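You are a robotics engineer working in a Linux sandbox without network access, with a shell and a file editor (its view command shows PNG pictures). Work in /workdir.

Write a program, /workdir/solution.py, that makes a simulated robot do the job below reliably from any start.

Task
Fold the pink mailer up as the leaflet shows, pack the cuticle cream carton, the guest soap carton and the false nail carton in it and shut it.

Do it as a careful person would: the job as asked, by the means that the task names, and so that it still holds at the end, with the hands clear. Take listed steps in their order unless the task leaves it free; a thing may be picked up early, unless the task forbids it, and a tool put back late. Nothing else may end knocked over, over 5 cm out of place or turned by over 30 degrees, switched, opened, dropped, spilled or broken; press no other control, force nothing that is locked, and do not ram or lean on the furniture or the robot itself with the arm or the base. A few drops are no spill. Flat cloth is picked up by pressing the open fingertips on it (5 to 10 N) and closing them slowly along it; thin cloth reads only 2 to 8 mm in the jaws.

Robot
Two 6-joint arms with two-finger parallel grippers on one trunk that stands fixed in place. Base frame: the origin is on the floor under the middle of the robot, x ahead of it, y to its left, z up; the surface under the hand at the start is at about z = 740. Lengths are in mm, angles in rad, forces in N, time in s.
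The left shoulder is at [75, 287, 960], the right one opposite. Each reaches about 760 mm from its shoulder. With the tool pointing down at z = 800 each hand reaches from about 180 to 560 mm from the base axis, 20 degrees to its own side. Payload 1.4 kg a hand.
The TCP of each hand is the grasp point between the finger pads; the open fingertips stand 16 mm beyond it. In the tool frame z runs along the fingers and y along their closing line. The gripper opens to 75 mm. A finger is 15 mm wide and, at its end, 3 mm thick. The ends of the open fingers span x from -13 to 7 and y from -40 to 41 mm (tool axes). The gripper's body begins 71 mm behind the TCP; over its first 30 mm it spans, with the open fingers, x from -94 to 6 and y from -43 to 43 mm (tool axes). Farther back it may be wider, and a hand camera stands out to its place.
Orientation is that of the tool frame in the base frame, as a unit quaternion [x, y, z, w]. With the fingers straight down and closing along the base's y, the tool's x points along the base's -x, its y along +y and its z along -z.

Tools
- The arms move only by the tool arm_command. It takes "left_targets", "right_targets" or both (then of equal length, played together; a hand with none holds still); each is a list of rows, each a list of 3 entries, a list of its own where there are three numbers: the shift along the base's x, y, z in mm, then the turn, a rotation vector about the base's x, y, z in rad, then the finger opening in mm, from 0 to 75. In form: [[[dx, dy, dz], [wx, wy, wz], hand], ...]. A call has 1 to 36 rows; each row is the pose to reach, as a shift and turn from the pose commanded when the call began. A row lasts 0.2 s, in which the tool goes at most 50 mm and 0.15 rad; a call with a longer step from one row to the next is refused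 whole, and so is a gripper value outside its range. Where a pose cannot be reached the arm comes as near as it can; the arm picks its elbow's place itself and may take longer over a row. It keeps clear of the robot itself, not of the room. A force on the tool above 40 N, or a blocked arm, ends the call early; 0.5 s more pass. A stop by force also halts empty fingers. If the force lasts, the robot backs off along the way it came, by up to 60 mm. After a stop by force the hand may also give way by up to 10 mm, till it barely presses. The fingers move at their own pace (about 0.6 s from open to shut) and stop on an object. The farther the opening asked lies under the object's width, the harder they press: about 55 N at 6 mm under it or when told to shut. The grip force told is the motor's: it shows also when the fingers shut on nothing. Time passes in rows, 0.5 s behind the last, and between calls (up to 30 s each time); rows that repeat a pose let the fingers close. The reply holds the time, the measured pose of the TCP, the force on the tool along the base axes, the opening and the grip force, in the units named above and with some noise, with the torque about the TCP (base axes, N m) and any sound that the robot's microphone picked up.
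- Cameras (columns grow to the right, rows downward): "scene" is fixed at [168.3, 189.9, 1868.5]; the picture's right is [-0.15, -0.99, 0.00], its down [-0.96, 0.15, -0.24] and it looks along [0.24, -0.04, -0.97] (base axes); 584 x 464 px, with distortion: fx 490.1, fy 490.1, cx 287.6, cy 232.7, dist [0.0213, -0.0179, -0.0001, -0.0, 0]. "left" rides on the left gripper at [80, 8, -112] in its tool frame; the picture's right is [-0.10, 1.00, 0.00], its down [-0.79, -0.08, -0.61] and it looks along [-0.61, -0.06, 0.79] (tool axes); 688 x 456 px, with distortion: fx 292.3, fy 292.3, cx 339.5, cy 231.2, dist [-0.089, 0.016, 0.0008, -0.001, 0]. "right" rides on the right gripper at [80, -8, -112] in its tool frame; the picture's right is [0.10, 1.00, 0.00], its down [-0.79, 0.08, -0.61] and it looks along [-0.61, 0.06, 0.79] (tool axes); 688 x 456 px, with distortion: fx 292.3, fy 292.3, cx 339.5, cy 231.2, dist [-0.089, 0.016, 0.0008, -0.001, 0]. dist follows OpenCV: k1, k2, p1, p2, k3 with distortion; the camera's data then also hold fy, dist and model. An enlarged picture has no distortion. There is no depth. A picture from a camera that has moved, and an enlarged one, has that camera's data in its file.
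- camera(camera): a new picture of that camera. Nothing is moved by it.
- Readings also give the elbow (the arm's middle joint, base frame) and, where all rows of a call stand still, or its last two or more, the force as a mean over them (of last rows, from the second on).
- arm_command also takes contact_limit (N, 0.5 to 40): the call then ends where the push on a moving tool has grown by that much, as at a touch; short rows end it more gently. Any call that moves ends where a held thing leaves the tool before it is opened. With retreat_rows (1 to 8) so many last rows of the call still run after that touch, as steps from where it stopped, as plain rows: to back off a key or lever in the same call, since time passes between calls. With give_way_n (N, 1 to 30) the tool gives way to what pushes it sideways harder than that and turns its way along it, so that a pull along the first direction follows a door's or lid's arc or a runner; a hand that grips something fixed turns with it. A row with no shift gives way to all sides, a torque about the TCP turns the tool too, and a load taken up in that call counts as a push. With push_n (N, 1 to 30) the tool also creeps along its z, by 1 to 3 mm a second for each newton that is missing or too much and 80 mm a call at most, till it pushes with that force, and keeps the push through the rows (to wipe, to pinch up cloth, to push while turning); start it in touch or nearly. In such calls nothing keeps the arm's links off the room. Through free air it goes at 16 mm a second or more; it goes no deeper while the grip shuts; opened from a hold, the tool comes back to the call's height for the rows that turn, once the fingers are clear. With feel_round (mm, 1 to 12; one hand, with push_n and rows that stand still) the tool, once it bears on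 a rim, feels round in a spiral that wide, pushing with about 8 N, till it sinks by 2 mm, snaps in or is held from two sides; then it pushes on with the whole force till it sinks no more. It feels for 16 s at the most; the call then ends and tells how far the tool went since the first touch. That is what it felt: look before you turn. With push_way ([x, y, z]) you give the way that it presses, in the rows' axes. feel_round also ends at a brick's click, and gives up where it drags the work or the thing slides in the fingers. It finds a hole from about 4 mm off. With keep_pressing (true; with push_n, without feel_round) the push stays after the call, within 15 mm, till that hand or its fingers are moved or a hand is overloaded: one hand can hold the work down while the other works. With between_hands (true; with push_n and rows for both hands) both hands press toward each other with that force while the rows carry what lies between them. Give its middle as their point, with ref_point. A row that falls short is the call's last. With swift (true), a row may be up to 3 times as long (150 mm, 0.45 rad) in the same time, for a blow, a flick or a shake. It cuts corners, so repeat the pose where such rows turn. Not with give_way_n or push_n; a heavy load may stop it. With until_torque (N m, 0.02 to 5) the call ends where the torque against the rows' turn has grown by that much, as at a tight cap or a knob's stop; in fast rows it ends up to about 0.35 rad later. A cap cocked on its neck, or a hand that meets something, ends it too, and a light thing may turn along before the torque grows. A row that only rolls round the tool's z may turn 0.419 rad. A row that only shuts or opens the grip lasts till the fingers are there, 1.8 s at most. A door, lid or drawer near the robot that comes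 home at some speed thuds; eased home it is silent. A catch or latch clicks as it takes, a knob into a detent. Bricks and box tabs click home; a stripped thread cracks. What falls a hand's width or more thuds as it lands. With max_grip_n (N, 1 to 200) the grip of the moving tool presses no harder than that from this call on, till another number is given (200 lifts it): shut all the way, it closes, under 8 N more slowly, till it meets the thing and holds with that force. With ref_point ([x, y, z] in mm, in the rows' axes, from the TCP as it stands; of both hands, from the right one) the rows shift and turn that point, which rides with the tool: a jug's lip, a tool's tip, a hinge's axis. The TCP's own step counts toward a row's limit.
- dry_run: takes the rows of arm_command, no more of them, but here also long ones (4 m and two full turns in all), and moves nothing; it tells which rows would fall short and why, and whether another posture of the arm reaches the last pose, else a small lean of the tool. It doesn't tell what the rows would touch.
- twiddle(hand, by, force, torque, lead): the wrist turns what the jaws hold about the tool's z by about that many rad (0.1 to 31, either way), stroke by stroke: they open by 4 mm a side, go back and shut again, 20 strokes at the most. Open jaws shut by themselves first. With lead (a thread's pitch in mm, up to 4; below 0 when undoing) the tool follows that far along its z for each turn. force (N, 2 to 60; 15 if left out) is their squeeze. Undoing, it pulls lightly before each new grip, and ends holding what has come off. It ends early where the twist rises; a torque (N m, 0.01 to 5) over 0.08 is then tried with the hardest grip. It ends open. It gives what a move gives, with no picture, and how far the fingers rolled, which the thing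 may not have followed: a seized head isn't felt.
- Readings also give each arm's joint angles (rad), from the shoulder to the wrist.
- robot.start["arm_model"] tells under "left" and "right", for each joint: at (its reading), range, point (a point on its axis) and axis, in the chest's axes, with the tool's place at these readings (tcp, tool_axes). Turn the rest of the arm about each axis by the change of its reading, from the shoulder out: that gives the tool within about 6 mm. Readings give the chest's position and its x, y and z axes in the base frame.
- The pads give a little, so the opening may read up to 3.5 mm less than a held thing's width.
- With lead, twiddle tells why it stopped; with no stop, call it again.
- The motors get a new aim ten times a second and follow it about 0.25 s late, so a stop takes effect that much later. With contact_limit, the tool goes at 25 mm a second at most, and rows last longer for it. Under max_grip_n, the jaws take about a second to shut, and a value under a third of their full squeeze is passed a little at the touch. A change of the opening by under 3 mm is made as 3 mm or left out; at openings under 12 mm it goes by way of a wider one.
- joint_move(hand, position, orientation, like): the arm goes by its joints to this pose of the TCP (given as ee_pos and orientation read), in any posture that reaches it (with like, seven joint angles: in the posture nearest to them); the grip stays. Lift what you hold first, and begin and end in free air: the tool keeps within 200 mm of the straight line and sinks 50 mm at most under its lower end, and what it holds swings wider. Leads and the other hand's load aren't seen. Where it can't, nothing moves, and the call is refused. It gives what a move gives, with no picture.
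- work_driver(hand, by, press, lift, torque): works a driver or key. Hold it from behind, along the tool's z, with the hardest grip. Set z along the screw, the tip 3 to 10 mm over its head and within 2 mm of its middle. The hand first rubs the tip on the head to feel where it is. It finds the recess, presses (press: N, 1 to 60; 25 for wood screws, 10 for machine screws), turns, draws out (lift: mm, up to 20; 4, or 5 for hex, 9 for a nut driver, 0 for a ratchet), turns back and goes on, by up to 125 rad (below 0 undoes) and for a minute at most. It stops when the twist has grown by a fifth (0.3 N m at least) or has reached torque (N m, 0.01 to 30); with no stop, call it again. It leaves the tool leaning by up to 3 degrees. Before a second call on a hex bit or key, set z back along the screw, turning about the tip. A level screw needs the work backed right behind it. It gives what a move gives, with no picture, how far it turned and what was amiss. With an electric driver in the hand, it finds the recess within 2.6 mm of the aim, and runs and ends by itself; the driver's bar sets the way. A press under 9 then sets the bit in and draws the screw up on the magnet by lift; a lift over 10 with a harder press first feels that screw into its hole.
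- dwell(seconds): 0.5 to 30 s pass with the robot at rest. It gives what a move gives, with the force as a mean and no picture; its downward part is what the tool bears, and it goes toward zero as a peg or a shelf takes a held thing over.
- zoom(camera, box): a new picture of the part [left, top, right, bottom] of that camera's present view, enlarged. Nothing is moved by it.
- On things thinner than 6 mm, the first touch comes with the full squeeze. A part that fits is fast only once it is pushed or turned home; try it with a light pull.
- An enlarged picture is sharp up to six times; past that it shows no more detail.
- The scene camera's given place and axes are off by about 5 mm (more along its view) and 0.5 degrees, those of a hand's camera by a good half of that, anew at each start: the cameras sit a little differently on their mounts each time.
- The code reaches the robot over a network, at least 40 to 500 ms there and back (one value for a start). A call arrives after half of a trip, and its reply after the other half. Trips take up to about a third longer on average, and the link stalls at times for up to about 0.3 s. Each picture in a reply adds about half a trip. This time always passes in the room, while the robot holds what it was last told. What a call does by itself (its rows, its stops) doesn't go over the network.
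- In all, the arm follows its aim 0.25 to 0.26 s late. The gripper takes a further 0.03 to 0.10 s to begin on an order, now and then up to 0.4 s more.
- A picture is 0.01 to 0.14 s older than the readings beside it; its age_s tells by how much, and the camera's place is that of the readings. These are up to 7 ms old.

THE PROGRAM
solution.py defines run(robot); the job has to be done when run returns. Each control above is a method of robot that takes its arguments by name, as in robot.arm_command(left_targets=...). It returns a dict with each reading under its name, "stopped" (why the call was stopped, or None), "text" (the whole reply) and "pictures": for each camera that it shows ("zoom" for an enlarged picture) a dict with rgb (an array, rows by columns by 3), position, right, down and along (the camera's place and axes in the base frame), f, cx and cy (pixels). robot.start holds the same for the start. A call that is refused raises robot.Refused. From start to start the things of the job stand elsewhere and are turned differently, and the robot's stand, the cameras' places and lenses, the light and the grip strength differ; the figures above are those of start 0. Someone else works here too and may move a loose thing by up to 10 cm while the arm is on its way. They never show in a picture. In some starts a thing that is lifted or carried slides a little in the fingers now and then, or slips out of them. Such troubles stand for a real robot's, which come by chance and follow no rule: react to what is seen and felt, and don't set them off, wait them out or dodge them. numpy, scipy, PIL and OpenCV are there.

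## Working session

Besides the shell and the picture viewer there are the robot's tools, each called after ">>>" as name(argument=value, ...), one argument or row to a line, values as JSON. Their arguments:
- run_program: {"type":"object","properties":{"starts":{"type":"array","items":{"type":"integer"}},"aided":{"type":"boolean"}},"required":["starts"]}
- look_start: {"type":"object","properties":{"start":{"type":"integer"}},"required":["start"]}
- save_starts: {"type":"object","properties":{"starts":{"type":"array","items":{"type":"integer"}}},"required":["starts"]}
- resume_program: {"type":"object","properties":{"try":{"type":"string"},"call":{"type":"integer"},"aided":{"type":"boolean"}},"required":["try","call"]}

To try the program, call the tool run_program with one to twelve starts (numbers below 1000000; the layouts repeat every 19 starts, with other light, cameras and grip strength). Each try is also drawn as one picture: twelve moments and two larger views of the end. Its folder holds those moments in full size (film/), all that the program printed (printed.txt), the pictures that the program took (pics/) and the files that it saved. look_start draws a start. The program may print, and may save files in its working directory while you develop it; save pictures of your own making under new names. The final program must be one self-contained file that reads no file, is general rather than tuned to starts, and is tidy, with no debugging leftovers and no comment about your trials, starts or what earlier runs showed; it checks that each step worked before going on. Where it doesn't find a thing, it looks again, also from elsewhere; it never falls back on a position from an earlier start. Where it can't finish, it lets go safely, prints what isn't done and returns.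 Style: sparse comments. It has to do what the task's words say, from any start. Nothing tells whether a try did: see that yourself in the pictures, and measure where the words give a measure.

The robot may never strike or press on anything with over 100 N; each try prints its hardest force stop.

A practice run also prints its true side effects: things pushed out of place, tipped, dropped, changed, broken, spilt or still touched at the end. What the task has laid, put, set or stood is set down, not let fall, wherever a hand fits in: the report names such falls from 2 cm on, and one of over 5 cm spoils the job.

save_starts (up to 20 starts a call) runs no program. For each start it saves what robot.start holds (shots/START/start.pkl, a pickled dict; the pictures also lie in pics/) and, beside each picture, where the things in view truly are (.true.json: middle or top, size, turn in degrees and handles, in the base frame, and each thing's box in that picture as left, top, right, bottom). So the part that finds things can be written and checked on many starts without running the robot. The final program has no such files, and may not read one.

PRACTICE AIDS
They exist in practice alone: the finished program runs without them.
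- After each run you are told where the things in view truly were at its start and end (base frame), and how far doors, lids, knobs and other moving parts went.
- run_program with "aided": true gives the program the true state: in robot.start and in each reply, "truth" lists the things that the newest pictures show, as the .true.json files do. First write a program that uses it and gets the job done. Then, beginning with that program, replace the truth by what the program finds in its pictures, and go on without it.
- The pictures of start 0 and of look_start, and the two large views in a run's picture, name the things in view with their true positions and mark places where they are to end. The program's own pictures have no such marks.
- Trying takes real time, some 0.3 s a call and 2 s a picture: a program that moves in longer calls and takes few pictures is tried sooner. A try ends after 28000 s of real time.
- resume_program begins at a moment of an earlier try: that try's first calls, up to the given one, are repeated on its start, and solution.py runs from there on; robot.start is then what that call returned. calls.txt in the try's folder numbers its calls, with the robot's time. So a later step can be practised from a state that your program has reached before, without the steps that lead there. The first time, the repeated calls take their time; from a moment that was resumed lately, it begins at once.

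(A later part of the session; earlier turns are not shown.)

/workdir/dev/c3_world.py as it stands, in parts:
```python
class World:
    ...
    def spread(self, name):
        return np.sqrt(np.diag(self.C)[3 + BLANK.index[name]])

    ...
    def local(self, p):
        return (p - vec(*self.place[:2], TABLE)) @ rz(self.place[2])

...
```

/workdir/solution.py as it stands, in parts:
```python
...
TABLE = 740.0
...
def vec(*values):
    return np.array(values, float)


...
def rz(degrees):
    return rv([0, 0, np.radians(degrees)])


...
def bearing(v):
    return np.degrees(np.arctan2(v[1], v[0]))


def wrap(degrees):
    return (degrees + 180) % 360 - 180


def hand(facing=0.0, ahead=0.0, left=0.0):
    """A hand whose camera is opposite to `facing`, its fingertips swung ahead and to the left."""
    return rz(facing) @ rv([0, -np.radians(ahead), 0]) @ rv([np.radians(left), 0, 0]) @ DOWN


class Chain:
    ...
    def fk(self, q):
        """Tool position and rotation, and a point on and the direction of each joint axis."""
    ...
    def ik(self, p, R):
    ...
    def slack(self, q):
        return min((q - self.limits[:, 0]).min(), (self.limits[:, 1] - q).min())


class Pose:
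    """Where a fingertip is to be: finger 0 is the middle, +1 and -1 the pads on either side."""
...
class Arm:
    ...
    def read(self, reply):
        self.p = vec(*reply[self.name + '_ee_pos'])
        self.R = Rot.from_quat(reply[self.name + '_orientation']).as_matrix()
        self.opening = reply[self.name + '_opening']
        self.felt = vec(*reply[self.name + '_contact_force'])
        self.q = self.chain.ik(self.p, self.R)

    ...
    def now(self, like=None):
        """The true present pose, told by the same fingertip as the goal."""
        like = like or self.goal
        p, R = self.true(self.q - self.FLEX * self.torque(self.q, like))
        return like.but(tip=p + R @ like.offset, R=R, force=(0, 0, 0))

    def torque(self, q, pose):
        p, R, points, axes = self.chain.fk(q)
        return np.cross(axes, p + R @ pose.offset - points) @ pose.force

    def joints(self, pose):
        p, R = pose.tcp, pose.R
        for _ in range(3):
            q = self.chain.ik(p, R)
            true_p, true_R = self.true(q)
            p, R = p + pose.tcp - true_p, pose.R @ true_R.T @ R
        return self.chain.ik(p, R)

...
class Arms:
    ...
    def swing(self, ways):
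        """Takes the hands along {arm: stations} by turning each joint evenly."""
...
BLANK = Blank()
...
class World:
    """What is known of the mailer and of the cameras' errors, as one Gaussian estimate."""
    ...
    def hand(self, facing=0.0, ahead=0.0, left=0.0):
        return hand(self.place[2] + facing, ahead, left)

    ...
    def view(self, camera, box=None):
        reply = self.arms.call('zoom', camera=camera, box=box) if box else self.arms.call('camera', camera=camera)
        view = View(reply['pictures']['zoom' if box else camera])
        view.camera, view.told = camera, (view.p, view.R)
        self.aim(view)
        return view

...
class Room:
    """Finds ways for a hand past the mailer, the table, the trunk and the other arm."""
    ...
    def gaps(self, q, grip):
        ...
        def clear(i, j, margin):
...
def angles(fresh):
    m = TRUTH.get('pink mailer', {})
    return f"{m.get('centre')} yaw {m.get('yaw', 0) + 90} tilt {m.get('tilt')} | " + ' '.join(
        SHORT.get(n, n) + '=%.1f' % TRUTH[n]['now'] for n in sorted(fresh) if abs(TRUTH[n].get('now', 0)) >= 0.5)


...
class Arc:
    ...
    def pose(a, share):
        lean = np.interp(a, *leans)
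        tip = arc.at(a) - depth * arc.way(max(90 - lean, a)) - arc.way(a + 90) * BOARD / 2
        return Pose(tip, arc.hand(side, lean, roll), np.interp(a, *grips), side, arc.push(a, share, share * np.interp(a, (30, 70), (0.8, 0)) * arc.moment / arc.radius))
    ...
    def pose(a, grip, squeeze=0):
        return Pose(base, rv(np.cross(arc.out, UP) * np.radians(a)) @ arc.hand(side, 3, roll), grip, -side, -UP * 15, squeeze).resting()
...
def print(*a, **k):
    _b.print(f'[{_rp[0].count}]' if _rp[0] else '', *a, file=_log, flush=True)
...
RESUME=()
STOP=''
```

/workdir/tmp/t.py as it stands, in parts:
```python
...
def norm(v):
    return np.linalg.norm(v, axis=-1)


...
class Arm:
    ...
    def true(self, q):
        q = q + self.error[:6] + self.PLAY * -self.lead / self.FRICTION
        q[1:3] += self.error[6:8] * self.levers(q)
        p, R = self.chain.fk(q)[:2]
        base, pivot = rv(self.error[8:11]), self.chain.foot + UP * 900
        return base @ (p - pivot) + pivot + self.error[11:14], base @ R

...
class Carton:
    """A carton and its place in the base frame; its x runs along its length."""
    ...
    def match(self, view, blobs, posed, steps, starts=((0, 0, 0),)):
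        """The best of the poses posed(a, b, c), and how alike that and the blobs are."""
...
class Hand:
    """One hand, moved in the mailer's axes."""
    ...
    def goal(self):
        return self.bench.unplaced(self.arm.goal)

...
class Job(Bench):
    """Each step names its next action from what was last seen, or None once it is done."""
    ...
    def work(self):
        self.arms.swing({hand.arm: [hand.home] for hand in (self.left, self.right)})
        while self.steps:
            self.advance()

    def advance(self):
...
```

```bash
cd /workdir; sed -n 290,500p dev/c8_job.py; cat dev/mk.sh dev/lg.sh dev/tr.sh; cat dev/old/harness.py dev/old/dbg.py
```

```text
                return self.unplaced(placed).resting()
        raise Failed(f'the {carton.name} cannot be grasped where it lies')

    def pick(self, carton):
        """Takes the carton up; gives its place and axes in the tool frame."""
        hand = self.right
        for _ in range(4):
            hand.go(self.grasp(carton).but(UP * 45))
            hand.settle()
            before = carton.p
            if not carton.locate(self.view('right')):
                self.seek(carton)
            elif norm(carton.p - before) < 15:
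                break
        else:
            raise Failed(f'the {carton.name} does not stay in its place')
        pose = self.grasp(carton)
        hand.move(pose.but(UP * 25), pose.but(UP * 25))
        hand.settle()
        hand.move(pose, pose, speed=10)
        hand.move(*[pose.but(grip=0)] * 8, max_grip_n=10)
        if abs(hand.arm.opening - carton.size[2]) < abs(hand.arm.opening - carton.size[1]):
            carton.size[1:] = carton.size[:0:-1].copy()
        if abs(hand.arm.opening + 1 - carton.size[1]) > 5:
            raise Failed(f'the grasp has missed the {carton.name}')
        at = hand.arm.now()
        hand.move(pose.but(UP * 40, grip=0), speed=20)
        along = unit(np.cross(at.R[:, 1], UP))
        axes = np.c_[along, at.R[:, 1], np.cross(along, at.R[:, 1])]
        return (carton.p - at.tip) @ at.R * (1, 0, 1), at.R.T @ axes

    def pack(self, i):
        hand, carton = self.right, self.cartons[i]
        if self.off(self.box_site(), 25, 8):
            self.carry(self.box_site())
        self.left.park()
        try:
            p, R = self.pick(carton)
            spot = Pose((-4, (0, -38, 32)[i], 85), aimed(90, 25))
            hand.go(spot, load=True)
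            hand.settle()
            view, at = self.look(hand)[0], hand.arm.now()
            carton.p, carton.R = at.tip + at.R @ p, at.R @ R
            if hand.arm.opening < 10 or not carton.follow(view, held=True):
                raise Failed(f'the {carton.name} has slipped out')
            self.set_down(carton, spot, (carton.p - at.tip) @ at.R, at.R.T @ carton.R)
            if i == 0:
                self.shove(carton)
        except Failed:
            self.put_back(carton)
            raise
        hand.go(Pose((-25, 0, 150), aimed(90, 12), 40))
        view = self.look(hand)[0]
        if not carton.follow(view) and not carton.locate(view):
            self.seek(carton)

    def set_down(self, carton, spot, p, R):
        """Lowers the held carton onto the floor at a spot, or onto what lies there."""
        corners = carton.corners(spot.R @ p, spot.R @ R)
        low, high = corners.min(0), corners.max(0)
        ground = BOARD
        for other in self.cartons:
            box = self.local(other.corners())
            gap = abs(box.mean(0) - spot.tip) - (np.ptp(box, axis=0) + high - low) / 2
            if other is not carton and gap[:2].max() < -4:
                ground = max(ground, box[:, 2].max())
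        middle = (low + high) / 2
        down = spot.but(tip=(*(spot.tip - middle)[:2], ground + max(0.5 - low[2], 4)))
        hand = self.right
        hand.move(*[down.but(UP * 70)] * 2)
        hand.move(*[down.but(UP * 22)] * 2, speed=12)
        hand.settle()
        hand.move(down, down, speed=4)
        carton.p = self.point(vec(*spot.tip[:2], ground + carton.size[2] / 2))
        carton.R = rz(self.place[2] + 90)
        down = down.but(grip=carton.size[1] + 6)
        hand.move(*[down] * 4, down.but(UP * 30), speed=10)

    def shove(self, carton):
        """Slides a carton against the back wall, where the fingers cannot set it down."""
        hand, half = self.right, carton.size[1] / 2
        first = Pose((-15 - half, 0, BOARD + 7), aimed(90, 25, 8))
        last = Pose((44 - 2 * half, 0, BOARD + 7), aimed(90, 25, -14))
        hand.move(*[hand.goal.but(grip=0)] * 2, first.but(UP * 25), first, speed=10)
        hand.track([first.toward(last, share) for share in (0.3, 0.6, 0.85, 1, 1)], 8, 1)
        hand.move(last.but(vec(-12, 0, 10)), Pose((-4, 0, 80), aimed(90, 25)), speed=20)
        carton.p = self.point(vec(49 - half, 0, BOARD + carton.size[2] / 2))

    def put_back(self, carton):
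        """After a failed move, lowers a carton that is still held before letting go, and looks for it."""
        hand = self.right
        if hand.arm.goal.grip == 0 and hand.arm.opening > 10:
            at = hand.now().but(grip=0)
            try:
                hand.move(at.but(tip=(*at.tip[:2], 6)), speed=5, contact_limit=8)
            except Blocked:
                pass
            hand.move(*[hand.now().but(grip=hand.arm.opening + 8)] * 4)
        hand.leave(UP * 70)
        hand.arm.trail = []
        self.seek(carton)

    def next_shut(self):
        if self['lid'] > 86:
            return None
        if self['wingR'] < 82:
            return self.fold_wing, -1
        if self['flap'] < 45:
            return self.fold_flap,
        return (self.fold_wing, 1) if self['wingL'] < 82 else (self.shut,)

    def hold_box(self, s):
        """Has one hand hold the box where it leaves the lid to the other; gives that one."""
        if s < 0 or self.off(self.box_site(), 25, 8):
            self.carry(self.box_site())
        if s > 0 and not self.right.pinching:
            self.left.park()
            self.right.pinch(Pose((-51.5, -5, 24), aimed(90, 25, 2), 22), 30, (0, 6))
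            self.right.move(self.right.now().but(grip=0, force=(2, 0, -20)))
        return self.left if s > 0 else self.right

    def fold_wing(self, s):
        """Forks a wing, folds it and pinches it flat against the lid, so that it springs back square."""
        hand, wing, R = self.hold_box(s), 'wing' + SIDE[s], aimed(90, -47 if s > 0 else 66)

        def pose(angle):
            def at(z):
                give = (14 if s > 0 else 6) * np.interp(angle, (-10, 25, 70, 120), (0, 1, 1, 0))
                return self.on(wing, 160.7, s * 111, z, lid=self['lid'] + give, **{wing: angle})
            return Pose(at(-4.5), R, 38, 1, (at(1) - at(0)) * 4 * ramp(angle, 0, 25))

        out = s * Y * 50
        hand.approach(pose(-25).but(out * 1.5 + UP * 30))
        hand.move(pose(-25).but(out), pose(-25), pose(-25), speed=15)
        hand.settle()
        for start, end in ((-10, 60), (70, 135)):
            hand.track([pose(a) for a in np.linspace(start, end, 8)], 8)
        flat = Pose(self.on('lid', 160.7, s * 45, 2), R)
        hand.move(flat.but(grip=24), *[flat] * 5, speed=5, max_grip_n=15)
        hand.move(flat.but(grip=22), flat.but(out * 0.3 - X * 8, grip=36), flat.but(out * 1.1 - X * 8, grip=38),
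                  flat.but(out * 2.4, grip=38), speed=8)
        self.expect(10, **{wing: 90})
        self.doubt(2, lid=5)
        self.survey(hand, wing, 'lid')

    def fold_flap(self):
        """Pinches the tuck flap from the side and rolls it forward; the lid leans back as it does."""
        hand = self.hold_box(-1)

        def pose(angle, lid, grip=0, back=0, push=0.0):
            R = turn(-Y, angle + lid) @ aimed(90, 30)
            tip = self.on('flap', 246.2, -30, 0, flap=angle, lid=lid) - R[:, 2] * back
            return Pose(tip, R, grip, 0, vec(4, 0, -1) * push)

        hand.approach(pose(self['flap'], self['lid'], 50, 45).but(-Y * 40))
        start = vec(self['flap'], self['lid'])
        hand.move(pose(*start, 50, 45), pose(*start, 50), *[pose(*start)] * 7, speed=15, max_grip_n=25)
        hand.track([pose(a, lid, push=ramp(a, 0, 40)) for a, lid in np.linspace(start, (112, -40), 13)[1:]], 10, 3)
        hand.move(*(pose(a, lid, push=a > 70) for a, lid in np.linspace((112, -40), (62, -18), 6)),
                  *[pose(62, -18, 40)] * 3, pose(62, -18, 40, 50), speed=15)
        self.expect(8, flap=59, lid=-16)
        self.doubt(2, wingR=3)
        self.survey(hand, 'flap', 'lid')

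    def shut(self):
        """With one finger on the flap and one on the lid, leads flap and wings in and presses the lid down."""
        def fork(lid, flap, share=1.0, gap=0):
            def at(panel, x, z):
                return self.on(panel, x, -10, z, lid=lid, flap=flap)
            R = turn(-Y, 34 * ramp(lid, 20, 70)) @ aimed(90, 34)
            tip, normal = at('flap', 244.2, -1.4 - 3 * ramp(flap + lid, 125, 90)), at('lid', 190, 1) - at('lid', 190, 0)
            grip = (tip - at('lid', 190, -1.4 - gap)) @ normal / (R[:, 1] @ normal)
            push = 2.8 * normal * (gap == 0) + 3 * (at('flap', 230, 1) - at('flap', 230, 0))
            return Pose(tip, R, min(grip, 75), 1, share * push)

        def press(lid, newtons):
            def at(z):
                return self.on('lid', 184.2, -10, z, lid=lid)
            return Pose(at(-2.4), turn(-Y, 30 * ramp(lid, 76, 66)) @ aimed(90, 34), 38 + 14 * ramp(lid, 66, 72), -1,
                        (at(1) - at(0)) * newtons)

        if self.off(self.box_site(), 25, 8):
            self.carry(self.box_site())
        self.left.hold(Pose((-5, 86, 66), aimed(0, 12, -33)), 22)
        hand, lid, flap = self.right, self['lid'], self['flap']
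        first = fork(lid, flap, 0, 8)
        hand.approach(first.but(-first.R[:, 2] * 35))
        hand.move(first, speed=10)
        hand.track([fork(lid + k * max(-lid, 0), flap + k * (112 - flap), k, 4) for k in np.linspace(0.15, 1, 6)], 8)
        way = (10, 115), (20, 116), (30, 117), (40, 118), (50, 118), (57, 118), (62, 117), (66, 115)
        for part in (way[:3], way[3:6], way[6:]):
            hand.track([fork(*angles) for angles in part if angles[0] > lid], 8, 1)
        hand.move(press(67, 3), press(72, 3), press(76, 3), speed=5)
        hand.move(press(82, 3).resting(), press(88, 4).resting(), speed=5)
        hand.move(press(91, 10), press(91, 10), speed=5)
        hand.leave(UP * 10, vec(0, -100, 60), speed=8)
        self.left.park()
        self.seen[[3 + BLANK.index[name] for name in ('lid', 'flap')]] = 30, 60
        self.expect(4, lid=90, flap=90)
        self.doubt(3)
        self.survey(hand, 'lid')


def run(robot):
    job = Job(robot)
    try:
        job.work()
    except Failed as trouble:
        print(f'Stopped: {trouble}. Not done: {"; ".join(step[0] for step in job.steps)}.')
    job.clear()
#!/bin/bash
# mk.sh exp [run stage [stop]]
cd /workdir; cat dev/c[0-9]_*.py dev/dbg.py dev/common.py dev/ops.py dev/$1.py dev/harness.py > solution.py
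if [ -n "$2" ] && [ "$2" != - ]; then r=$(basename $(ls -d runs/$2* | head -1)); [ -e runs/$r/$3.ck ] || cp runs/$r/end.ck runs/$r/$3.ck
 echo "RESUME=('$r','$3')" >> solution.py; python3 -c "import pickle;print('$r',pickle.load(open('runs/$r/$3.ck','rb'))['count'])"; else echo "RESUME=()" >> solution.py; fi
echo "STOP='$4'" >> solution.py
python3 -m py_compile solution.py
#!/bin/bash
# lg.sh [from_call]: log of the newest run; TRUE/SYNC lines show only what changed
d=$(ls -dt /workdir/runs/*/ | head -1); echo $d
python3 - "$d" "${1:-0}" <<'P'
import sys,re
last={};pose=None
for l in open(sys.argv[1]+'log.txt'):
    m=re.match(r'\[(\d+)\]',l); c=int(m[1]) if m else 0; l=re.sub(r' +',' ',l.rstrip())
    if '|' in l and ('TRUE' in l or 'SYNC' in l):
        a,b=l.split('|'); p=a.split(' ',2)[2]; out=[]
        for k,v in re.findall(r'(\S+)=(\S+)',b):
            if abs(float(v)-last.get(k,0))>=0.8: out.append(f'{k}={float(v):.0f}'); last[k]=float(v)
        l=f'[{c}]   '+(p.replace('.0','') if p!=pose else '')+' '.join(out); pose=p
        if l.endswith('   '): continue
    if l.endswith('[]'): l=l[:-2]
    if c>=int(sys.argv[2]) and len(l)>7: print(l[:220])
P
tail -3 $d/printed.txt 2>/dev/null | cut -c1-200
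#!/bin/bash
# tr.sh from to [run]: per-call trace
d=$(ls -dt /workdir/runs/${3}*/ | head -1); awk -F'[][]' -v a=$1 -v b=$2 '$2>=a&&$2<=b' $d/trace.txt | tr -s ' ' | sed 's/\[ /[/g; s/ \]/]/g' | cut -c1-170
import pickle as _pk, os as _os, builtins as _b
class Counted:
    def __init__(s, robot, start, count):
        s._r, s.Refused, s.start, s.count = robot, robot.Refused, start, count
    def __getattr__(s, name):
        def call(**kw):
            r = getattr(s._r, name)(**kw); s.count += 1
            return r
        return call
_log = open('log.txt', 'w'); _rp = [None]
def print(*a, **k):
    _b.print(f'[{_rp[0].count}]' if _rp[0] else '', *a, file=_log, flush=True)
_trace = open('trace.txt', 'w'); _call = Arms.call
def _traced(self, control, **kw):
    r = _call(self, control, **kw); w = _W[0]
    if w and control == 'arm_command':
        for a in (self.left, self.right):
            if a.name + '_targets' in kw:
                n = a.now(); Z = rz(w.place[2])
                _b.print(f'[{_rp[0].count}]', a.name[0], 'tip', (n.tip - w.point(0, 0)) @ Z, 'err', (n.tip - a.goal.tip) @ Z, 'want', a.goal.force @ Z, 'F', a.felt @ Z, 'g', a.opening, r['stopped'] or '', *[l for l in r['text'].split('\n') if 'heard' in l], file=_trace, flush=True)
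    return r
Arms.call = _traced; _W = [None]
def _save(w, name):
    arms = {a.name: {k: vars(v) if k == 'goal' else v for k, v in vars(a).items() if k not in ('chain', 'error')} for a in (w.arms.left, w.arms.right)}
    _pk.dump(dict(count=_rp[0].count, start=dict(_rp[0].start), x=w.x, C=w.C, arms=arms, truth=TRUTH, memo=getattr(w, 'memo', {})), open(name + '.ck', 'wb'))
def _load(ck, robot):
    _rp[0] = Counted(robot, ck['start'], ck['count'])
    w = World(Arms(_rp[0])); w.x[:] = ck['x']; w.C = ck['C']; TRUTH.update(ck['truth']); w.memo = ck['memo']
    for a in (w.arms.left, w.arms.right):
        vars(a).update(ck['arms'][a.name]); a.goal = Pose(**a.goal)
    return w
def run(robot):
    stages = list(STAGES)
    if RESUME:
        w = _load(_pk.load(open(f'/workdir/runs/{RESUME[0]}/{RESUME[1]}.ck', 'rb')), robot)
        stages = stages[[f.__name__ for f in stages].index(RESUME[1]):]
    else:
        _rp[0] = Counted(robot, robot.start, 0); w = World(Arms(_rp[0])); w.memo = {}
    _W[0] = w
    for f in stages:
        _save(w, f.__name__); print('==', f.__name__)
        if f.__name__ == STOP: return
        f(w, w.arms, w.arms.left, w.arms.right)
    _save(w, 'end')
import pickle, time
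np.set_printoptions(precision=1, suppress=True, linewidth=200)
TRUTH = {}
PICS = []


def truth_of(reply):
    fresh = []
    for t in reply.get('truth') or []:
        if 'top' not in t:
            n = t['name'].replace('pink mailer ', '')
            TRUTH[n] = t
            fresh.append(n)
    return fresh


SHORT = {'front wall': 'front', 'back wall': 'back', 'lid': 'lid', 'tuck flap': 'flap'}
for _s, _S in (('left', 'L'), ('right', 'R')):
    SHORT.update({_s + ' front ear': 'fear' + _S, _s + ' back ear': 'bear' + _S, _s + ' lid wing': 'wing' + _S,
                  _s + ' outer wall': 'outer' + _S, _s + ' wall top': 'top' + _S, _s + ' inner wall': 'inner' + _S})


def snap(w, cam, name, box=None):
    r = w.arms.call('zoom', camera=cam, box=box) if box else w.arms.call('camera', camera=cam)
    p = r['pictures']['zoom' if box else cam]
    fresh = truth_of(r)
    if name:
        cv2.imwrite(name + '.png', np.ascontiguousarray(p['rgb'][:, :, ::-1]))
    if cam == 'scene' and not box:
        w.scene = View(p)
    return fresh


def zoomat(w, P, rad, name=None):
    if not hasattr(w, 'scene'):
        snap(w, 'scene', None)
    u, v = w.scene.project(np.array(P, float))
    k = w.scene.f[0] * rad / np.linalg.norm(P - w.scene.p)
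    return snap(w, 'scene', name, [int(max(0, u - k * 1.26)), int(max(0, v - k)), int(min(584, u + k * 1.26)), int(min(464, v + k))])


def angles(fresh):
    m = TRUTH.get('pink mailer', {})
    return f"{m.get('centre')} yaw {m.get('yaw', 0) + 90} tilt {m.get('tilt')} | " + ' '.join(
        SHORT.get(n, n) + '=%.1f' % TRUTH[n]['now'] for n in sorted(fresh) if abs(TRUTH[n].get('now', 0)) >= 0.5)


def show(w, tag, *arms):
    for a in arms:
        n = a.now()
        loc = (n.tip - w.point(0, 0)) @ rz(w.place[2])
        print(tag, a.name[0], 'tip', loc, 'err', (n.tip - a.goal.tip) @ rz(w.place[2]), 'F', a.felt @ rz(w.place[2]), 'g', a.opening)
```

```bash
cd /workdir; df -h . | tail -1; du -sh runs; ls runs | tail -12; ls runs/085_start0 | head -40; ls runs/085_start0/pics | head; head -5 runs/085_start0/calls.txt; cat runs/085_start0/pics/$(ls runs/085_start0/pics | grep json | head -1) | head -50; cat tmp/load.py
```

```text
/dev/vda        252G  5.8G   76G   8% /
4.2G	runs
080_start0
081_start0
082_start0
083_start0
084_start0
085_start0
086_start1
086_start12
086_start14
086_start15
086_start3
086_start8
calls.txt
closing.ck
end.ck
film
film.png
fork1.png
hold_front.ck
hold_top.ck
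log.txt
pics
printed.txt
s0.png
s1.png
s2.png
s3.png
s3b.png
s4.png
s5.png
solution.py
t1.png
t2.png
t3.png
t5.png
t6.png
t7.png
trace.txt
w3.png
wingL0.png
wingL1.png
wingL2.png
wingL3.png
wingL4.png
wing_left.ck
814_zoom.json
814_zoom.png
817_scene.json
817_scene.png
818_zoom.json
818_zoom.png
826_zoom.json
826_zoom.png
832_left.json
832_left.png
1 4.7 s arm_command
2 5.0 s camera
3 9.2 s arm_command
4 10.2 s arm_command
5 10.4 s camera
{"position": [168.3, 189.9, 1868.5], "right": [-0.151, -0.9885, 0.0], "down": [-0.9593, 0.1465, -0.2413], "along": [0.2385, -0.0364, -0.9705], "f": 1116.7, "cx": 277.4, "cy": 172.2, "age_s": 0.07}import glob
for _f in sorted(glob.glob('/workdir/dev/c[0-9]_*.py'))+['/workdir/dev/dbg.py']: exec(compile(open(_f).read(),_f,'exec'))
class Fake:
    def __init__(s,n=0): s.start=pickle.load(open(f'/workdir/shots/{n}/start.pkl','rb'))
    def camera(s,camera): return s.start
```

```bash
cd /workdir; python3 - <<'P'
import pickle,json
s=pickle.load(open('shots/0/start.pkl','rb'))
for k,v in s.items():
    if k=='pictures':
        for c,p in v.items(): print(c,{a:(b if a!='rgb' else b.shape) for a,b in p.items()})
    elif k!='text': print(k,str(v)[:300])
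t=json.load(open([__import__('glob').glob('shots/0/pics/*scene*.true.json')][0][0]))
for x in t['things']: print(x)
P
```

```text
stopped None
time_s 0.0
left_ee_pos [256.3, 97.7, 1011.1]
left_orientation [0.004, 1.0, -0.003, 0.004]
left_contact_force [0.4, -0.6, -0.2]
left_ft_torque [0.02, -0.04, -0.01]
left_opening 74.9
left_grasp_force 0.0
left_joint angles [0.7, 0.159, 0.0, 1.529, 1.447, 1.571, 0.693]
left_elbow [107.1, 260.2, 1220.9]
right_ee_pos [310.7, -124.3, 979.2]
right_orientation [-0.004, 1.0, 0.004, 0.003]
right_contact_force [-0.5, -0.2, 0.7]
right_ft_torque [0.02, -0.03, -0.04]
right_opening 74.9
right_grasp_force 0.1
right_joint angles [0.538, 0.265, 0.0, 1.525, 1.34, 1.566, 0.527]
right_elbow [137.0, -254.0, 1214.9]
chest position [0.1, -0.2, 960.1]
chest axes [[1.0, -0.0004, 0.0], [0.0004, 1.0, 0.0], [0.0, 0.0, 1.0]]
scene {'position': array([ 168.3,  189.9, 1868.5]), 'right': array([-0.151 , -0.9885,  0.    ]), 'down': array([-0.9593,  0.1465, -0.2413]), 'along': array([ 0.2385, -0.0364, -0.9705]), 'f': 490.1, 'cx': 287.6, 'cy': 232.7, 'fy': 490.1, 'dist': array([ 0.0213, -0.0179, -0.0001, -0.    ,  0.    ]), 'model': 'radial', 'age_s': 0.063, 'rgb': (464, 584, 3)}
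right {'position': array([ 230.1, -134.3, 1090. ]), 'right': array([-0.105 ,  0.9944,  0.0075]), 'down': array([0.7829, 0.078 , 0.6172]), 'along': array([ 0.6132,  0.0706, -0.7868]), 'f': 292.3, 'cx': 339.5, 'cy': 231.2, 'fy': 292.3, 'dist': array([-0.089 ,  0.016 ,  0.0008, -0.001 ,  0.    ]), 'model': 'radial', 'age_s': 0.076, 'rgb': (456, 688, 3)}
left {'position': array([ 174.7,  107.4, 1121.2]), 'right': array([ 0.1076,  0.9942, -0.0043]), 'down': array([ 0.7817, -0.0819,  0.6183]), 'along': array([ 0.6143, -0.0698, -0.786 ]), 'f': 292.3, 'cx': 339.5, 'cy': 231.2, 'fy': 292.3, 'dist': array([-0.089 ,  0.016 ,  0.0008, -0.001 ,  0.    ]), 'model': 'radial', 'age_s': 0.078, 'rgb': (456, 688, 3)}
arm_model {'left': {'at': [0.70075, 0.15952, 0.0, 1.52821, 1.44601, 1.57149, 0.69255], 'range': [[-2.58309, 3.01942], [-1.53589, 2.05949], [0.0, 0.0], [0.03491, 3.05433], [-1.53589, 1.53589], [0.03491, 3.10669], [-2.05949, 2.05949]], 'point': [[60.0, 300.0, -40.9], [75.3, 287.1, 0.0], [75.3, 287.1, 0.0], [107
{'name': 'pink mailer', 'centre': [381.0, 204.0, 741.0], 'size': [176.0, 103.0, 3.0], 'yaw': -89.0, 'tilt': 0, 'foot_top_z': [740.0, 743.0], 'box': [225, 234, 301, 290]}
{'name': 'cuticle cream carton', 'centre': [433.0, -132.0, 753.0], 'size': [90.0, 26.0, 18.0], 'yaw': 134.0, 'tilt': 0, 'foot_top_z': [744.0, 762.0], 'box': [386, 201, 411, 237]}
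{'name': 'pink mailer', 'top': [385.0, 204.0, 743.0], 'size': [132.0, 76.0], 'yaw': -89.0}
{'name': 'guest soap carton', 'centre': [389.0, -173.0, 752.0], 'size': [56.0, 36.0, 17.0], 'yaw': 134.0, 'tilt': 0, 'foot_top_z': [744.0, 761.0], 'box': [409, 219, 432, 243]}
{'name': 'false nail carton', 'centre': [344.0, -216.0, 752.0], 'size': [75.0, 34.0, 16.0], 'yaw': 134.0, 'tilt': 0, 'foot_top_z': [744.0, 760.0], 'box': [429, 238, 460, 266]}
{'name': 'gift tray', 'centre': [389.0, -173.0, 746.0], 'size': [160.0, 200.0, 12.0], 'yaw': 134.0, 'tilt': 0, 'foot_top_z': [740.0, 752.0], 'box': [370, 186, 466, 284]}
{'name': 'pink mailer right front ear', 'centre': [301.0, 95.0, 741.0], 'handles': [[305.0, 78.0, 741.0]], 'moves': 'turns', 'axis': [-1.0, -0.01, 0.0], 'pivot': [299.0, 118.0, 741.0], 'now': -0.0, 'shut_open': [90.0, 0.0]}
{'name': 'pink mailer right inner wall', 'centre': [384.0, 15.0, 741.0], 'handles': [[384.0, -9.0, 741.0]], 'moves': 'turns', 'axis': [-1.0, -0.01, 0.0], 'pivot': [384.0, 46.0, 741.0], 'now': -0.0, 'shut_open': [90.0, 0.0]}
{'name': 'pink mailer front wall', 'centre': [299.0, 202.0, 741.0], 'moves': 'turns', 'axis': [-0.01, 1.0, 0.0], 'pivot': [330.0, 203.0, 741.0], 'now': 0.0, 'shut_open': [90.0, 0.0], 'box': [233, 280, 289, 317]}
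{'name': 'pink mailer right outer wall', 'centre': [383.0, 84.0, 741.0], 'moves': 'turns', 'axis': [-1.0, -0.01, 0.0], 'pivot': [383.0, 115.0, 741.0], 'now': -0.0, 'shut_open': [90.0, 0.0], 'box': [299, 233, 305, 246]}
{'name': 'pink mailer right wall top', 'centre': [383.0, 49.0, 741.0], 'moves': 'turns', 'axis': [-1.0, -0.01, 0.0], 'pivot': [383.0, 52.0, 741.0], 'now': -0.0, 'shut_open': [90.0, 0.0]}
{'name': 'pink mailer right back ear', 'centre': [464.0, 97.0, 741.0], 'handles': [[461.0, 80.0, 741.0]], 'moves': 'turns', 'axis': [-1.0, -0.01, 0.0], 'pivot': [466.0, 120.0, 741.0], 'now': 0.0, 'shut_open': [90.0, 0.0], 'box': [293, 210, 315, 234]}
{'name': 'pink mailer left front ear', 'centre': [298.0, 310.0, 741.0], 'handles': [[302.0, 327.0, 741.0]], 'moves': 'turns', 'axis': [1.0, 0.01, 0.0], 'pivot': [296.0, 287.0, 741.0], 'now': -0.0, 'shut_open': [90.0, 0.0], 'box': [213, 291, 237, 317]}
{'name': 'pink mailer back wall', 'centre': [464.0, 205.0, 741.0], 'moves': 'turns', 'axis': [0.01, -1.0, 0.0], 'pivot': [433.0, 204.0, 741.0], 'now': -0.0, 'shut_open': [90.0, 0.0], 'box': [223, 210, 297, 247]}
{'name': 'pink mailer left outer wall', 'centre': [379.0, 324.0, 741.0], 'moves': 'turns', 'axis': [1.0, 0.01, 0.0], 'pivot': [380.0, 292.0, 741.0], 'now': -0.0, 'shut_open': [90.0, 0.0], 'box': [198, 247, 232, 296]}
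{'name': 'pink mailer left wall top', 'centre': [379.0, 358.0, 741.0], 'moves': 'turns', 'axis': [1.0, 0.01, 0.0], 'pivot': [379.0, 355.0, 741.0], 'now': -0.0, 'shut_open': [90.0, 0.0], 'box': [196, 253, 204, 294]}
```

```bash
cd /workdir; cat > dev/dev.py <<'P'


# ---------------- dev layer ----------------
import pickle as _pk, builtins as _b, time as _time, os as _os, traceback as _tb, sys as _sys
np.set_printoptions(precision=1, suppress=True, linewidth=200)
_log, _trace = open('log.txt', 'w'), open('trace.txt', 'w')
_S = dict(count=0, job=None, t=0, share=0)
TRUTH = {}
SHORT = {'front wall': 'front', 'back wall': 'back', 'lid': 'lid', 'tuck flap': 'flap'}
for _s, _T in (('left', 'L'), ('right', 'R')):
    SHORT.update({_s + ' front ear': 'fear' + _T, _s + ' back ear': 'bear' + _T, _s + ' lid wing': 'wing' + _T,
                  _s + ' outer wall': 'outer' + _T, _s + ' wall top': 'top' + _T, _s + ' inner wall': 'inner' + _T})


def say(*a):
    _b.print(f"[{_S['count']}]", *a, file=_log, flush=True)


def print(*a):
    say('PRINT', *a)
    _b.print(*a)


def _wrap(cls, name):
    def deco(f):
        old = getattr(cls, name)
        def new(self, *a, **k):
            return f(old, self, *a, **k)
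        new.__name__ = name
        setattr(cls, name, new)
    return deco


@_wrap(Arms, 'call')
def _(old, self, control, **kw):
    r = old(self, control, **kw)
    _S['count'] += 1
    _S['t'] = r.get('time_s', _S['t'])
    for t in r.get('truth') or []:
        if 'top' not in t:
            n = t['name'].replace('pink mailer ', '')
            TRUTH[SHORT.get(n, n)] = (_S['count'], t)
    w = _S['job']
    if w and control == 'arm_command':
        f, names = _sys._getframe(), []
        while f:
            if f.f_code.co_name not in ('_', 'new', 'move', 'swing', 'call') and len(names) < 2:
                names.append(f.f_code.co_name)
            f = f.f_back
        for a in self.both:
            if a.name + '_targets' in kw:
                n, Z = a.now(), rz(w.place[2])
                heard = [l for l in r['text'].split('\n') if 'heard' in l]
                _b.print(f"[{_S['count']}]", '<'.join(names), a.name[0], 'tip', w.local(n.tip), 'err', (n.tip - a.goal.tip) @ Z,
                         'want', a.goal.force @ Z, 'F', a.felt @ Z, 'g', a.opening, r['stopped'] or '', *heard, file=_trace, flush=True)
                if heard or r['stopped']:
                    say('  ', '<'.join(names), (r['stopped'] or '')[:70], *heard)
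    return r


@_wrap(World, 'view')
def _(old, self, *a, **k):
    v = old(self, *a, **k)
    v.count = _S['count']
    return v


@_wrap(World, 'fit')
def _(old, self, *a):
    _S['share'] = old(self, *a)
    return _S['share']


def _arms(w):
    return {a.name: {k: vars(v) if k == 'goal' else [vars(p) for p in v] if k == 'trail' else v
                     for k, v in vars(a).items() if k not in ('chain', 'error')} for a in w.arms.both}


def _state(w):
    return dict(count=_S['count'], x=w.x.copy(), C=w.C.copy(), seen=w.seen.copy(), jitter=w.jitter.copy(), arms=_arms(w),
                pinching=(w.left.pinching, w.right.pinching), cartons=[dict(vars(c)) for c in w.cartons], truth=dict(TRUTH),
                clicks=w.arms.clicks, tries={(k[0].__name__, *k[1:]): v for k, v in w.tries.items()},
                rest={k: v for k, v in vars(w).items() if k not in (
                    'x', 'C', 'seen', 'jitter', 'arms', 'left', 'right', 'cartons', 'tries', 'overview', 'place', 'angles')})


def _restore(w, s):
    w.x[:], w.C, w.seen, w.jitter, w.arms.clicks = s['x'], s['C'].copy(), s['seen'].copy(), s['jitter'], s['clicks']
    for a in w.arms.both:
        vars(a).update(s['arms'][a.name])
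        a.goal, a.trail = Pose(**a.goal), [Pose(**p) for p in a.trail]
    w.left.pinching, w.right.pinching = s['pinching']
    for c, v in zip(w.cartons, s['cartons']):
        vars(c).update(v)
    w.tries = {(getattr(w, k[0]), *k[1:]): v for k, v in s['tries'].items() if hasattr(w, k[0])}
    vars(w).update(s['rest'])
    TRUTH.update(s['truth'])
    _S['count'] = s['count']


def _compare(w, since, fix=False):
    out = []
    if 'pink mailer' in TRUTH and TRUTH['pink mailer'][0] >= since:
        m = TRUTH['pink mailer'][1]
        d = np.r_[w.place[:2] - m['centre'][:2], wrap(w.place[2] - m['yaw'] - 90)]
        out.append(f"d({d[0]:.0f},{d[1]:.0f},{d[2]:.1f})" + (f" TILT{m['tilt']}" if m['tilt'] > 1 else ''))
    for n in list(BLANK.index)[1:]:
        est, sd = w[n], w.spread(n)
        true = TRUTH[n][1]['now'] if n in TRUTH and TRUTH[n][0] >= since else None
        shown = _S.setdefault('shown', {})
        off = true is not None and abs(true - est) > 3
        if off or abs(est - shown.get(n, 0)) > 2.5:
            shown[n] = est
            out.append(f"{n}={est:.0f}~{sd:.0f}" + ('' if true is None else f"/{true:.0f}") + ('!' if off else ''))
        if fix and true is not None and abs(true - est) > 6 and sd:
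            w.angles[BLANK.index[n]] = w.seen[3 + BLANK.index[n]] = true
            out[-1] += 'FIX'
    return ' '.join(out)


@_wrap(World, 'observe')
def _(old, self, views, *a, **k):
    _os.makedirs('obs', exist_ok=True)
    state = _state(self)
    state.update(views=[(v.camera, v.count) for v in views], args=(a, k))
    t0 = _time.process_time()
    ok = old(self, views, *a, **k)
    state['after'] = self.x.copy()
    _pk.dump(state, open(f"obs/{_S['count']:04d}_{len(_os.listdir('obs'))}.pkl", 'wb'))
    say('  obs', '+'.join(v.camera[0] for v in views), f"{_S['share']:.2f}", '' if ok else 'REJECTED', f"{_time.process_time() - t0:.1f}s",
        self.place.round(), _compare(self, views[0].count, OVERRIDE and ok))
    return ok


for _name in ('locate', 'follow'):
    @_wrap(Carton, _name)
    def _(old, self, view, *a, **k):
        ok = old(self, view, *a, **k)
        true = TRUTH.get(self.name, (0, None))
        d = ''
        if ok and true[0] >= view.count:
            d = f"d{self.p - true[1]['centre']} {wrap(2 * (bearing(self.R[:, 0]) - true[1]['yaw'])) / 2:.0f} tilt {true[1]['tilt']}"
        say('  ', old.__name__, self.colour, view.camera, ok, d)
        return ok


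for _name in ('drag', 'swivel', 'carry'):
    @_wrap(Bench, _name)
    def _(old, self, *a):
        if old.__name__ != 'carry' or self.off(a[0], 12, 4):
            say('  ', old.__name__, *(np.round(v) for v in a))
        return old(self, *a)


@_wrap(Job, 'advance')
def _(old, self):
    _, choice, *arguments = self.steps[0]
    action = getattr(self, choice)(*arguments)
    if action:
        name = '_'.join([action[0].__name__, *map(str, action[1:])])
        _os.makedirs('ck', exist_ok=True)
        _pk.dump(_state(self), open(f"ck/{_S['count']:04d}_{name}.pkl", 'wb'))
        say('==', name, f"t={_S['t']:.0f} cpu={_time.process_time():.0f}")
        if STOP and re.match(STOP, name):
            raise SystemExit
    return old(self)


class _Resumed:
    def __init__(self, robot, start):
        self._r, self.start = robot, start

    def __getattr__(self, name):
        return getattr(self._r, name)


def run(robot):
    if RESUME:
        robot = _Resumed(robot, _pk.load(open(_os.path.dirname(RESUME) + '/../start.pkl', 'rb')))
    _pk.dump(dict(robot.start), open('start.pkl', 'wb'))
    job = _S['job'] = Job(robot)
    try:
        if RESUME:
            steps = job.steps
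            _restore(job, _pk.load(open(RESUME, 'rb')))
            job.steps = steps[-len(job.steps):]
            job.tries = {}
            while job.steps:
                job.advance()
        else:
            job.work()
    except Failed as trouble:
        print(f'Stopped: {trouble}. Not done: {"; ".join(step[0] for step in job.steps)}.')
    except SystemExit:
        return
    except Exception:
        say(_tb.format_exc())
        raise
    job.clear()
    say('END', f"t={_S['t']:.0f} cpu={_time.process_time():.0f}")
P
cat > dev/mk.sh <<'P'
#!/bin/bash
# mk.sh [-o] [-s stop_regex] [-r run_prefix call] | mk.sh final
cd /workdir
if [ "$1" = final ]; then cat dev/c[0-9]_*.py > solution.py; python3 -m py_compile solution.py; exit; fi
O=False; S=; R=
while [ -n "$1" ]; do case $1 in
 -o) O=True; shift;; -s) S=$2; shift 2;;
 -r) R=$(ls -d /workdir/runs/$2*/ck/$(printf %04d $3)_* | head -1); echo $R; shift 3;; esac; done
cat dev/c[0-9]_*.py dev/dev.py > solution.py
echo "OVERRIDE, STOP, RESUME = $O, '$S', '$R'" >> solution.py
python3 -m py_compile solution.py
P
cat > tmp/load.py <<'P'
import glob, pickle, json, os, time
for _f in sorted(glob.glob('/workdir/dev/c[0-9]_*.py')): exec(compile(open(_f).read(),_f,'exec'))
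np.set_printoptions(precision=1, suppress=True, linewidth=200)
def shot(n): return pickle.load(open(f'/workdir/shots/{n}/start.pkl','rb'))
def things(n): return {t['name']:t for t in json.load(open(glob.glob(f'/workdir/shots/{n}/pics/*scene*.true.json')[0]))['things'] if 'top' not in t}
P
cat > tmp/dry.py <<'P'
import sys, traceback
exec(open('/workdir/tmp/load.py').read())
def stack():
    f, out = sys._getframe(), []
    while f: out.append(f.f_code.co_name); f = f.f_back
    return out
class Fake:
    class Refused(Exception): pass
    def __init__(s, n): s.start = shot(n); s.n = 0; s.rows = 0; s.held = {'left': 0, 'right': 0}; s.worst = {}
    def arm_command(s, **kw):
        r = dict(s.start, stopped=None, text=''); s.n += 1
        for a in s.job.arms.both:
            rows = kw.get(a.name + '_targets'); st = stack()
            if rows:
                s.rows += len(rows)
                p = np.array([[0, 0, 0]] + [x[0] for x in rows]); R = Rot.from_rotvec([[0, 0, 0]] + [x[1] for x in rows])
                if norm(np.diff(p, axis=0)).max() > 50 or (R[1:] * R[:-1].inv()).magnitude().max() > 0.15: print('   STEP', norm(np.diff(p, axis=0)).max(), (R[1:] * R[:-1].inv()).magnitude().max(), st[2:7])
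                if a.chain.slack(a.chain.ik(*a.told)).min() < 0: print('   LIMIT', a.chain.slack(a.chain.ik(*a.told)) * 57, st[2:7])
                if 'pinch' in st and a.goal.grip == 0: s.held[a.name] = 9 if a.name == 'left' else 3
                if 'pick' in st and a.goal.grip == 0: s.held[a.name] = s.carton.size[1]
                if a.goal.grip > s.held[a.name]: s.held[a.name] = 0
                q = a.joints(a.goal); hand = getattr(s.job, a.name)
                g = Room(hand).gaps(q, a.goal.grip); key = ([x for x in st if hasattr(Job, x) and x not in ('advance', 'work')] or ['?'])[-1]
                if g[2] < 0 or g[3] < 3: s.worst[key, a.name] = np.minimum(s.worst.get((key, a.name), 99), g[2:])
                if 'leave' in st and 'sweep' in st or 0: pass
            q = a.joints(a.goal); p, R = a.chain.fk(q + a.FLEX * a.torque(q, a.goal))[:2]
            r[a.name + '_ee_pos'], r[a.name + '_orientation'], r[a.name + '_opening'] = p, Rot.from_matrix(R).as_quat(), max(a.goal.grip, s.held[a.name])
            r[a.name + '_contact_force'] = [0, 0, 10 if 'land' in st and 'settle' not in st and a.goal.tip[2] - s.landing < 0.1 else 0]
        if 'seat_side' in st: r['text'] = 'heard: click'
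        return r
def observe(w, views, search=True):
    w.C[:] = np.diag(np.minimum(np.diag(w.C), 1)); w.seen = w.x[:20].copy(); return True
def find(w):
    t = T['pink mailer']; w.place[:] = *t['centre'][:2], wrap(t['yaw'] + 90); return True
def locate(c, view, **k):
    if c.p is None: c.p, c.R = vec(*T[c.name]['centre']), rz(T[c.name]['yaw'])
    robot.carton = c; return True
land0 = Hand.land
def land(h, pose, n): robot.landing = TABLE + pose.tip[2]; land0(h, pose, n)
Hand.land = land
World.view = lambda *a, **k: None; World.observe = observe; World.find = find; Carton.locate = Carton.follow = locate
V = '-v' in sys.argv
for name in ('drag', 'swivel'):
    def f(w, *a, old=getattr(Bench, name), name=name):
        old(w, *a); print('  ', name, *(np.round(v) for v in a), '->', w.place.round())
    setattr(Bench, name, f)
for n in [int(a) for a in sys.argv[1:] if a != '-v']:
    robot = Fake(n); T = things(n); job = robot.job = Job(robot); t0 = time.process_time(); print('== start', n)
    job.arms.swing({hand.arm: [hand.home] for hand in (job.left, job.right)})
    try:
        while job.steps:
            _, choice, *args = job.steps[0]; action = getattr(job, choice)(*args)
            if not action: job.steps.pop(0); continue
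            if V: print(robot.n, action[0].__name__, *action[1:], job.place.round(), f'{time.process_time() - t0:.0f}s')
            job.attempt = 0; k = job.tries[action] = job.tries.get(action, 0) + 1
            if k > 2: print('loop'); break
            action[0](*action[1:])
        job.clear()
    except Failed as e:
        print('FAILED', e, [f'{f.name}:{f.lineno}' for f in traceback.extract_tb(e.__traceback__)][1:], job.place)
    print('calls', robot.n, 'rows', robot.rows, f'{time.process_time() - t0:.0f}s', robot.worst)
P
python3 tmp/dry.py 0 -v
```

```text
== start 0
1 measure [0. 0. 0.] 0s
   swivel -16.0 [393. 247.] -> [361. 220. -15.]
   drag [-16.  40.] -> [345. 260. -15.]
55 peel_front [345. 260. -15.] 4s
68 tip_floor [345. 260. -15.] 5s
87 swing_back [345. 260. -15.] 6s
101 force_back [345. 260. -15.] 7s
114 force_front [345. 260. -15.] 7s
127 tuck_ear 1 back [345. 260. -15.] 8s
152 tuck_ear 1 front [345. 260. -15.] 9s
170 peel_side 1 [345. 260. -15.] 10s
184 raise_side 1 [345. 260. -15.] 10s
197 lock_side 1 [345. 260. -15.] 11s
217 tuck_ear -1 front [345. 260. -15.] 11s
244 tuck_ear -1 back [398. 225.  28.] 12s
266 peel_side -1 [355. 235.  15.] 13s
279 raise_side -1 [355. 235.  15.] 14s
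291 lock_side -1 [355. 235.  15.] 14s
310 pack 0 [355. 235.  15.] 15s
337 pack 1 [345. 145. -10.] 16s
349 pack 2 [345. 145. -10.] 17s
362 fold_wing -1 [345. 145. -10.] 18s
383 fold_flap [345. 145. -10.] 19s
392 fold_wing 1 [345. 145. -10.] 20s
414 shut [345. 145. -10.] 21s
calls 445 rows 3670 22s {('force_front', 'left'): array([70.4, -2.7]), ('tuck_ear', 'left'): array([-10.1,  99. ]), ('pack', 'left'): array([-8.7, 99. ])}
```

```bash
cd /workdir; (python3 tmp/dry.py 1 2 3 4 5 6 7 8 9 > tmp/d1.txt 2>&1 &  python3 tmp/dry.py 10 11 12 13 14 15 16 17 18 > tmp/d2.txt 2>&1; wait); cat tmp/d1.txt tmp/d2.txt | cut -c1-260
```

```text
== start 1
   drag [-43. 161.] -> [358. 276.  25.]
   swivel -40.0 [403. 297.] -> [302. 305. -15.]
   drag [ 43. -45.] -> [345. 260. -15.]
calls 454 rows 3779 22s {('force_front', 'left'): array([70.4, -2.7]), ('tuck_ear', 'left'): array([-10.1,  99. ]), ('pack', 'left'): array([-8.7, 99. ])}
== start 2
   drag [-82.  83.] -> [354. 278. -38.]
   swivel 23.0 [393. 247.] -> [317. 274. -15.]
   drag [ 28. -14.] -> [345. 260. -15.]
calls 454 rows 3799 23s {('force_front', 'left'): array([70.4, -2.7]), ('tuck_ear', 'left'): array([-10.1,  99. ]), ('pack', 'left'): array([-8.7, 99. ])}
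== start 3
   drag [-63.  31.] -> [357. 278.  22.]
   swivel -37.0 [403. 297.] -> [306. 307. -15.]
   drag [ 39. -47.] -> [345. 260. -15.]
calls 454 rows 3722 23s {('force_front', 'left'): array([70.4, -2.7]), ('tuck_ear', 'left'): array([-10.1,  99. ]), ('pack', 'left'): array([-8.7, 99. ])}
== start 4
   drag [-11. 115.] -> [367. 263.  43.]
   swivel -40.0 [403. 297.] -> [304. 274.   3.]
   swivel -18.0 [393. 247.] -> [303. 264. -15.]
   drag [42. -4.] -> [345. 260. -15.]
calls 458 rows 3768 23s {('force_front', 'left'): array([70.4, -2.7]), ('tuck_ear', 'left'): array([-10.1,  99. ]), ('pack', 'left'): array([-8.7, 99. ])}
== start 5
   drag [-79. -34.] -> [344. 238.  10.]
   swivel -25.0 [393. 247.] -> [311. 261. -15.]
   drag [34. -1.] -> [345. 260. -15.]
calls 454 rows 3774 23s {('force_front', 'left'): array([70.4, -2.7]), ('tuck_ear', 'left'): array([-10.1,  99. ]), ('pack', 'left'): array([-8.7, 99. ])}
== start 6
   swivel -40.0 [403. 297.] -> [321. 285. -12.]
   drag [ 24. -25.] -> [345. 260. -12.]
calls 441 rows 3554 21s {('force_front', 'left'): array([76.8, -2.8]), ('tuck_ear', 'left'): array([-10.1,  99. ]), ('pack', 'left'): array([-8.7, 99. ])}
== start 7
   drag [-118.   53.] -> [345. 260. -14.]
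calls 435 rows 3576 21s {('force_front', 'left'): array([72.5, -2.8]), ('tuck_ear', 'left'): array([-10.1,  99. ]), ('pack', 'left'): array([-8.7, 99. ])}
== start 8
   swivel -5.0 [393. 247.] -> [330. 218. -15.]
   drag [15. 42.] -> [345. 260. -15.]
calls 441 rows 3545 21s {('force_front', 'left'): array([70.4, -2.7]), ('tuck_ear', 'left'): array([-10.1,  99. ]), ('pack', 'left'): array([-8.7, 99. ])}
== start 9
   drag [65. 99.] -> [343. 251.  -4.]
   swivel -11.0 [393. 247.] -> [360. 258. -15.]
   drag [-15.   2.] -> [345. 260. -15.]
calls 449 rows 3620 22s {('measure', 'left'): array([-3.7, 99. ]), ('force_front', 'left'): array([70.4, -2.7]), ('tuck_ear', 'left'): array([-10.1,  99. ]), ('pack', 'left'): array([-8.7, 99. ])}
== start 10
   drag [-71. -61.] -> [344. 257. -11.]
   swivel -4.0 [393. 247.] -> [350. 259. -15.]
calls 442 rows 3584 22s {('force_front', 'left'): array([75.7, -2.7]), ('tuck_ear', 'left'): array([-10.1,  99. ]), ('pack', 'left'): array([-8.7, 99. ])}
== start 11
   drag [-10. 194.] -> [359. 274.  27.]
   swivel -40.0 [403. 297.] -> [302. 302. -13.]
   drag [ 43. -42.] -> [345. 260. -13.]
calls 454 rows 3829 22s {('force_front', 'left'): array([74.7, -2.8]), ('tuck_ear', 'left'): array([-10.1,  99. ]), ('pack', 'left'): array([-8.7, 99. ])}
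== start 12
   drag [-48.  71.] -> [343. 249.  -2.]
   swivel -13.0 [393. 247.] -> [362. 257. -15.]
   drag [-17.   3.] -> [345. 260. -15.]
calls 449 rows 3603 22s {('force_front', 'left'): array([70.4, -2.7]), ('tuck_ear', 'left'): array([-10.1,  99. ]), ('pack', 'left'): array([-8.7, 99. ])}
== start 13
   drag [  -1. -106.] -> [386. 250.  70.]
   swivel -40.0 [403. 297.] -> [326. 231.  30.]
   swivel -40.0 [403. 297.] -> [267. 256. -10.]
   drag [77.  0.] -> [344. 256. -10.]
   swivel -5.0 [393. 247.] -> [338. 261. -15.]
calls 465 rows 3745 23s {('measure', 'left'): array([-19.,  99.]), ('force_front', 'left'): array([63.7, -2.7]), ('tuck_ear', 'left'): array([-10.1,  99. ]), ('pack', 'left'): array([-8.7, 99. ])}
== start 14
   swivel -6.0 [393. 247.] -> [316. 286. -15.]
   drag [ 29. -26.] -> [345. 260. -15.]
calls 442 rows 3595 22s {('force_front', 'left'): array([70.4, -2.7]), ('tuck_ear', 'left'): array([-7.3, 99. ]), ('pack', 'left'): array([-7.3, 99. ])}
== start 15
   swivel -31.0 [403. 297.] -> [348. 306. -15.]
   drag [ -3. -46.] -> [345. 260. -15.]
calls 441 rows 3556 21s {('force_front', 'left'): array([70.4, -2.7]), ('tuck_ear', 'left'): array([-10.1,  99. ]), ('pack', 'left'): array([-8.7, 99. ])}
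== start 16
   drag [ 16. 174.] -> [360. 273.  29.]
   swivel -40.0 [403. 297.] -> [301. 298. -11.]
   swivel -4.0 [393. 247.] -> [308. 300. -15.]
   drag [ 37. -40.] -> [345. 260. -15.]
calls 457 rows 3731 22s {('force_front', 'left'): array([70.4, -2.7]), ('tuck_ear', 'left'): array([-10.1,  99. ]), ('pack', 'left'): array([-8.7, 99. ])}
== start 17
   drag [104. -46.] -> [ 441.  344. -139.]
FAILED the mailer cannot be made out ['measure:66', 'lay:290', 'survey:185'] [ 441.   343.8 -139. ]
calls 17 rows 166 1s {}
== start 18
   drag [-5. 80.] -> [360. 273.  29.]
   swivel -40.0 [403. 297.] -> [301. 298. -11.]
   swivel -4.0 [393. 247.] -> [308. 300. -15.]
   drag [ 37. -40.] -> [345. 260. -15.]
calls 457 rows 3689 21s {('force_front', 'left'): array([70.4, -2.7]), ('tuck_ear', 'left'): array([-10.1,  99. ]), ('pack', 'left'): array([-8.7, 99. ])}
```

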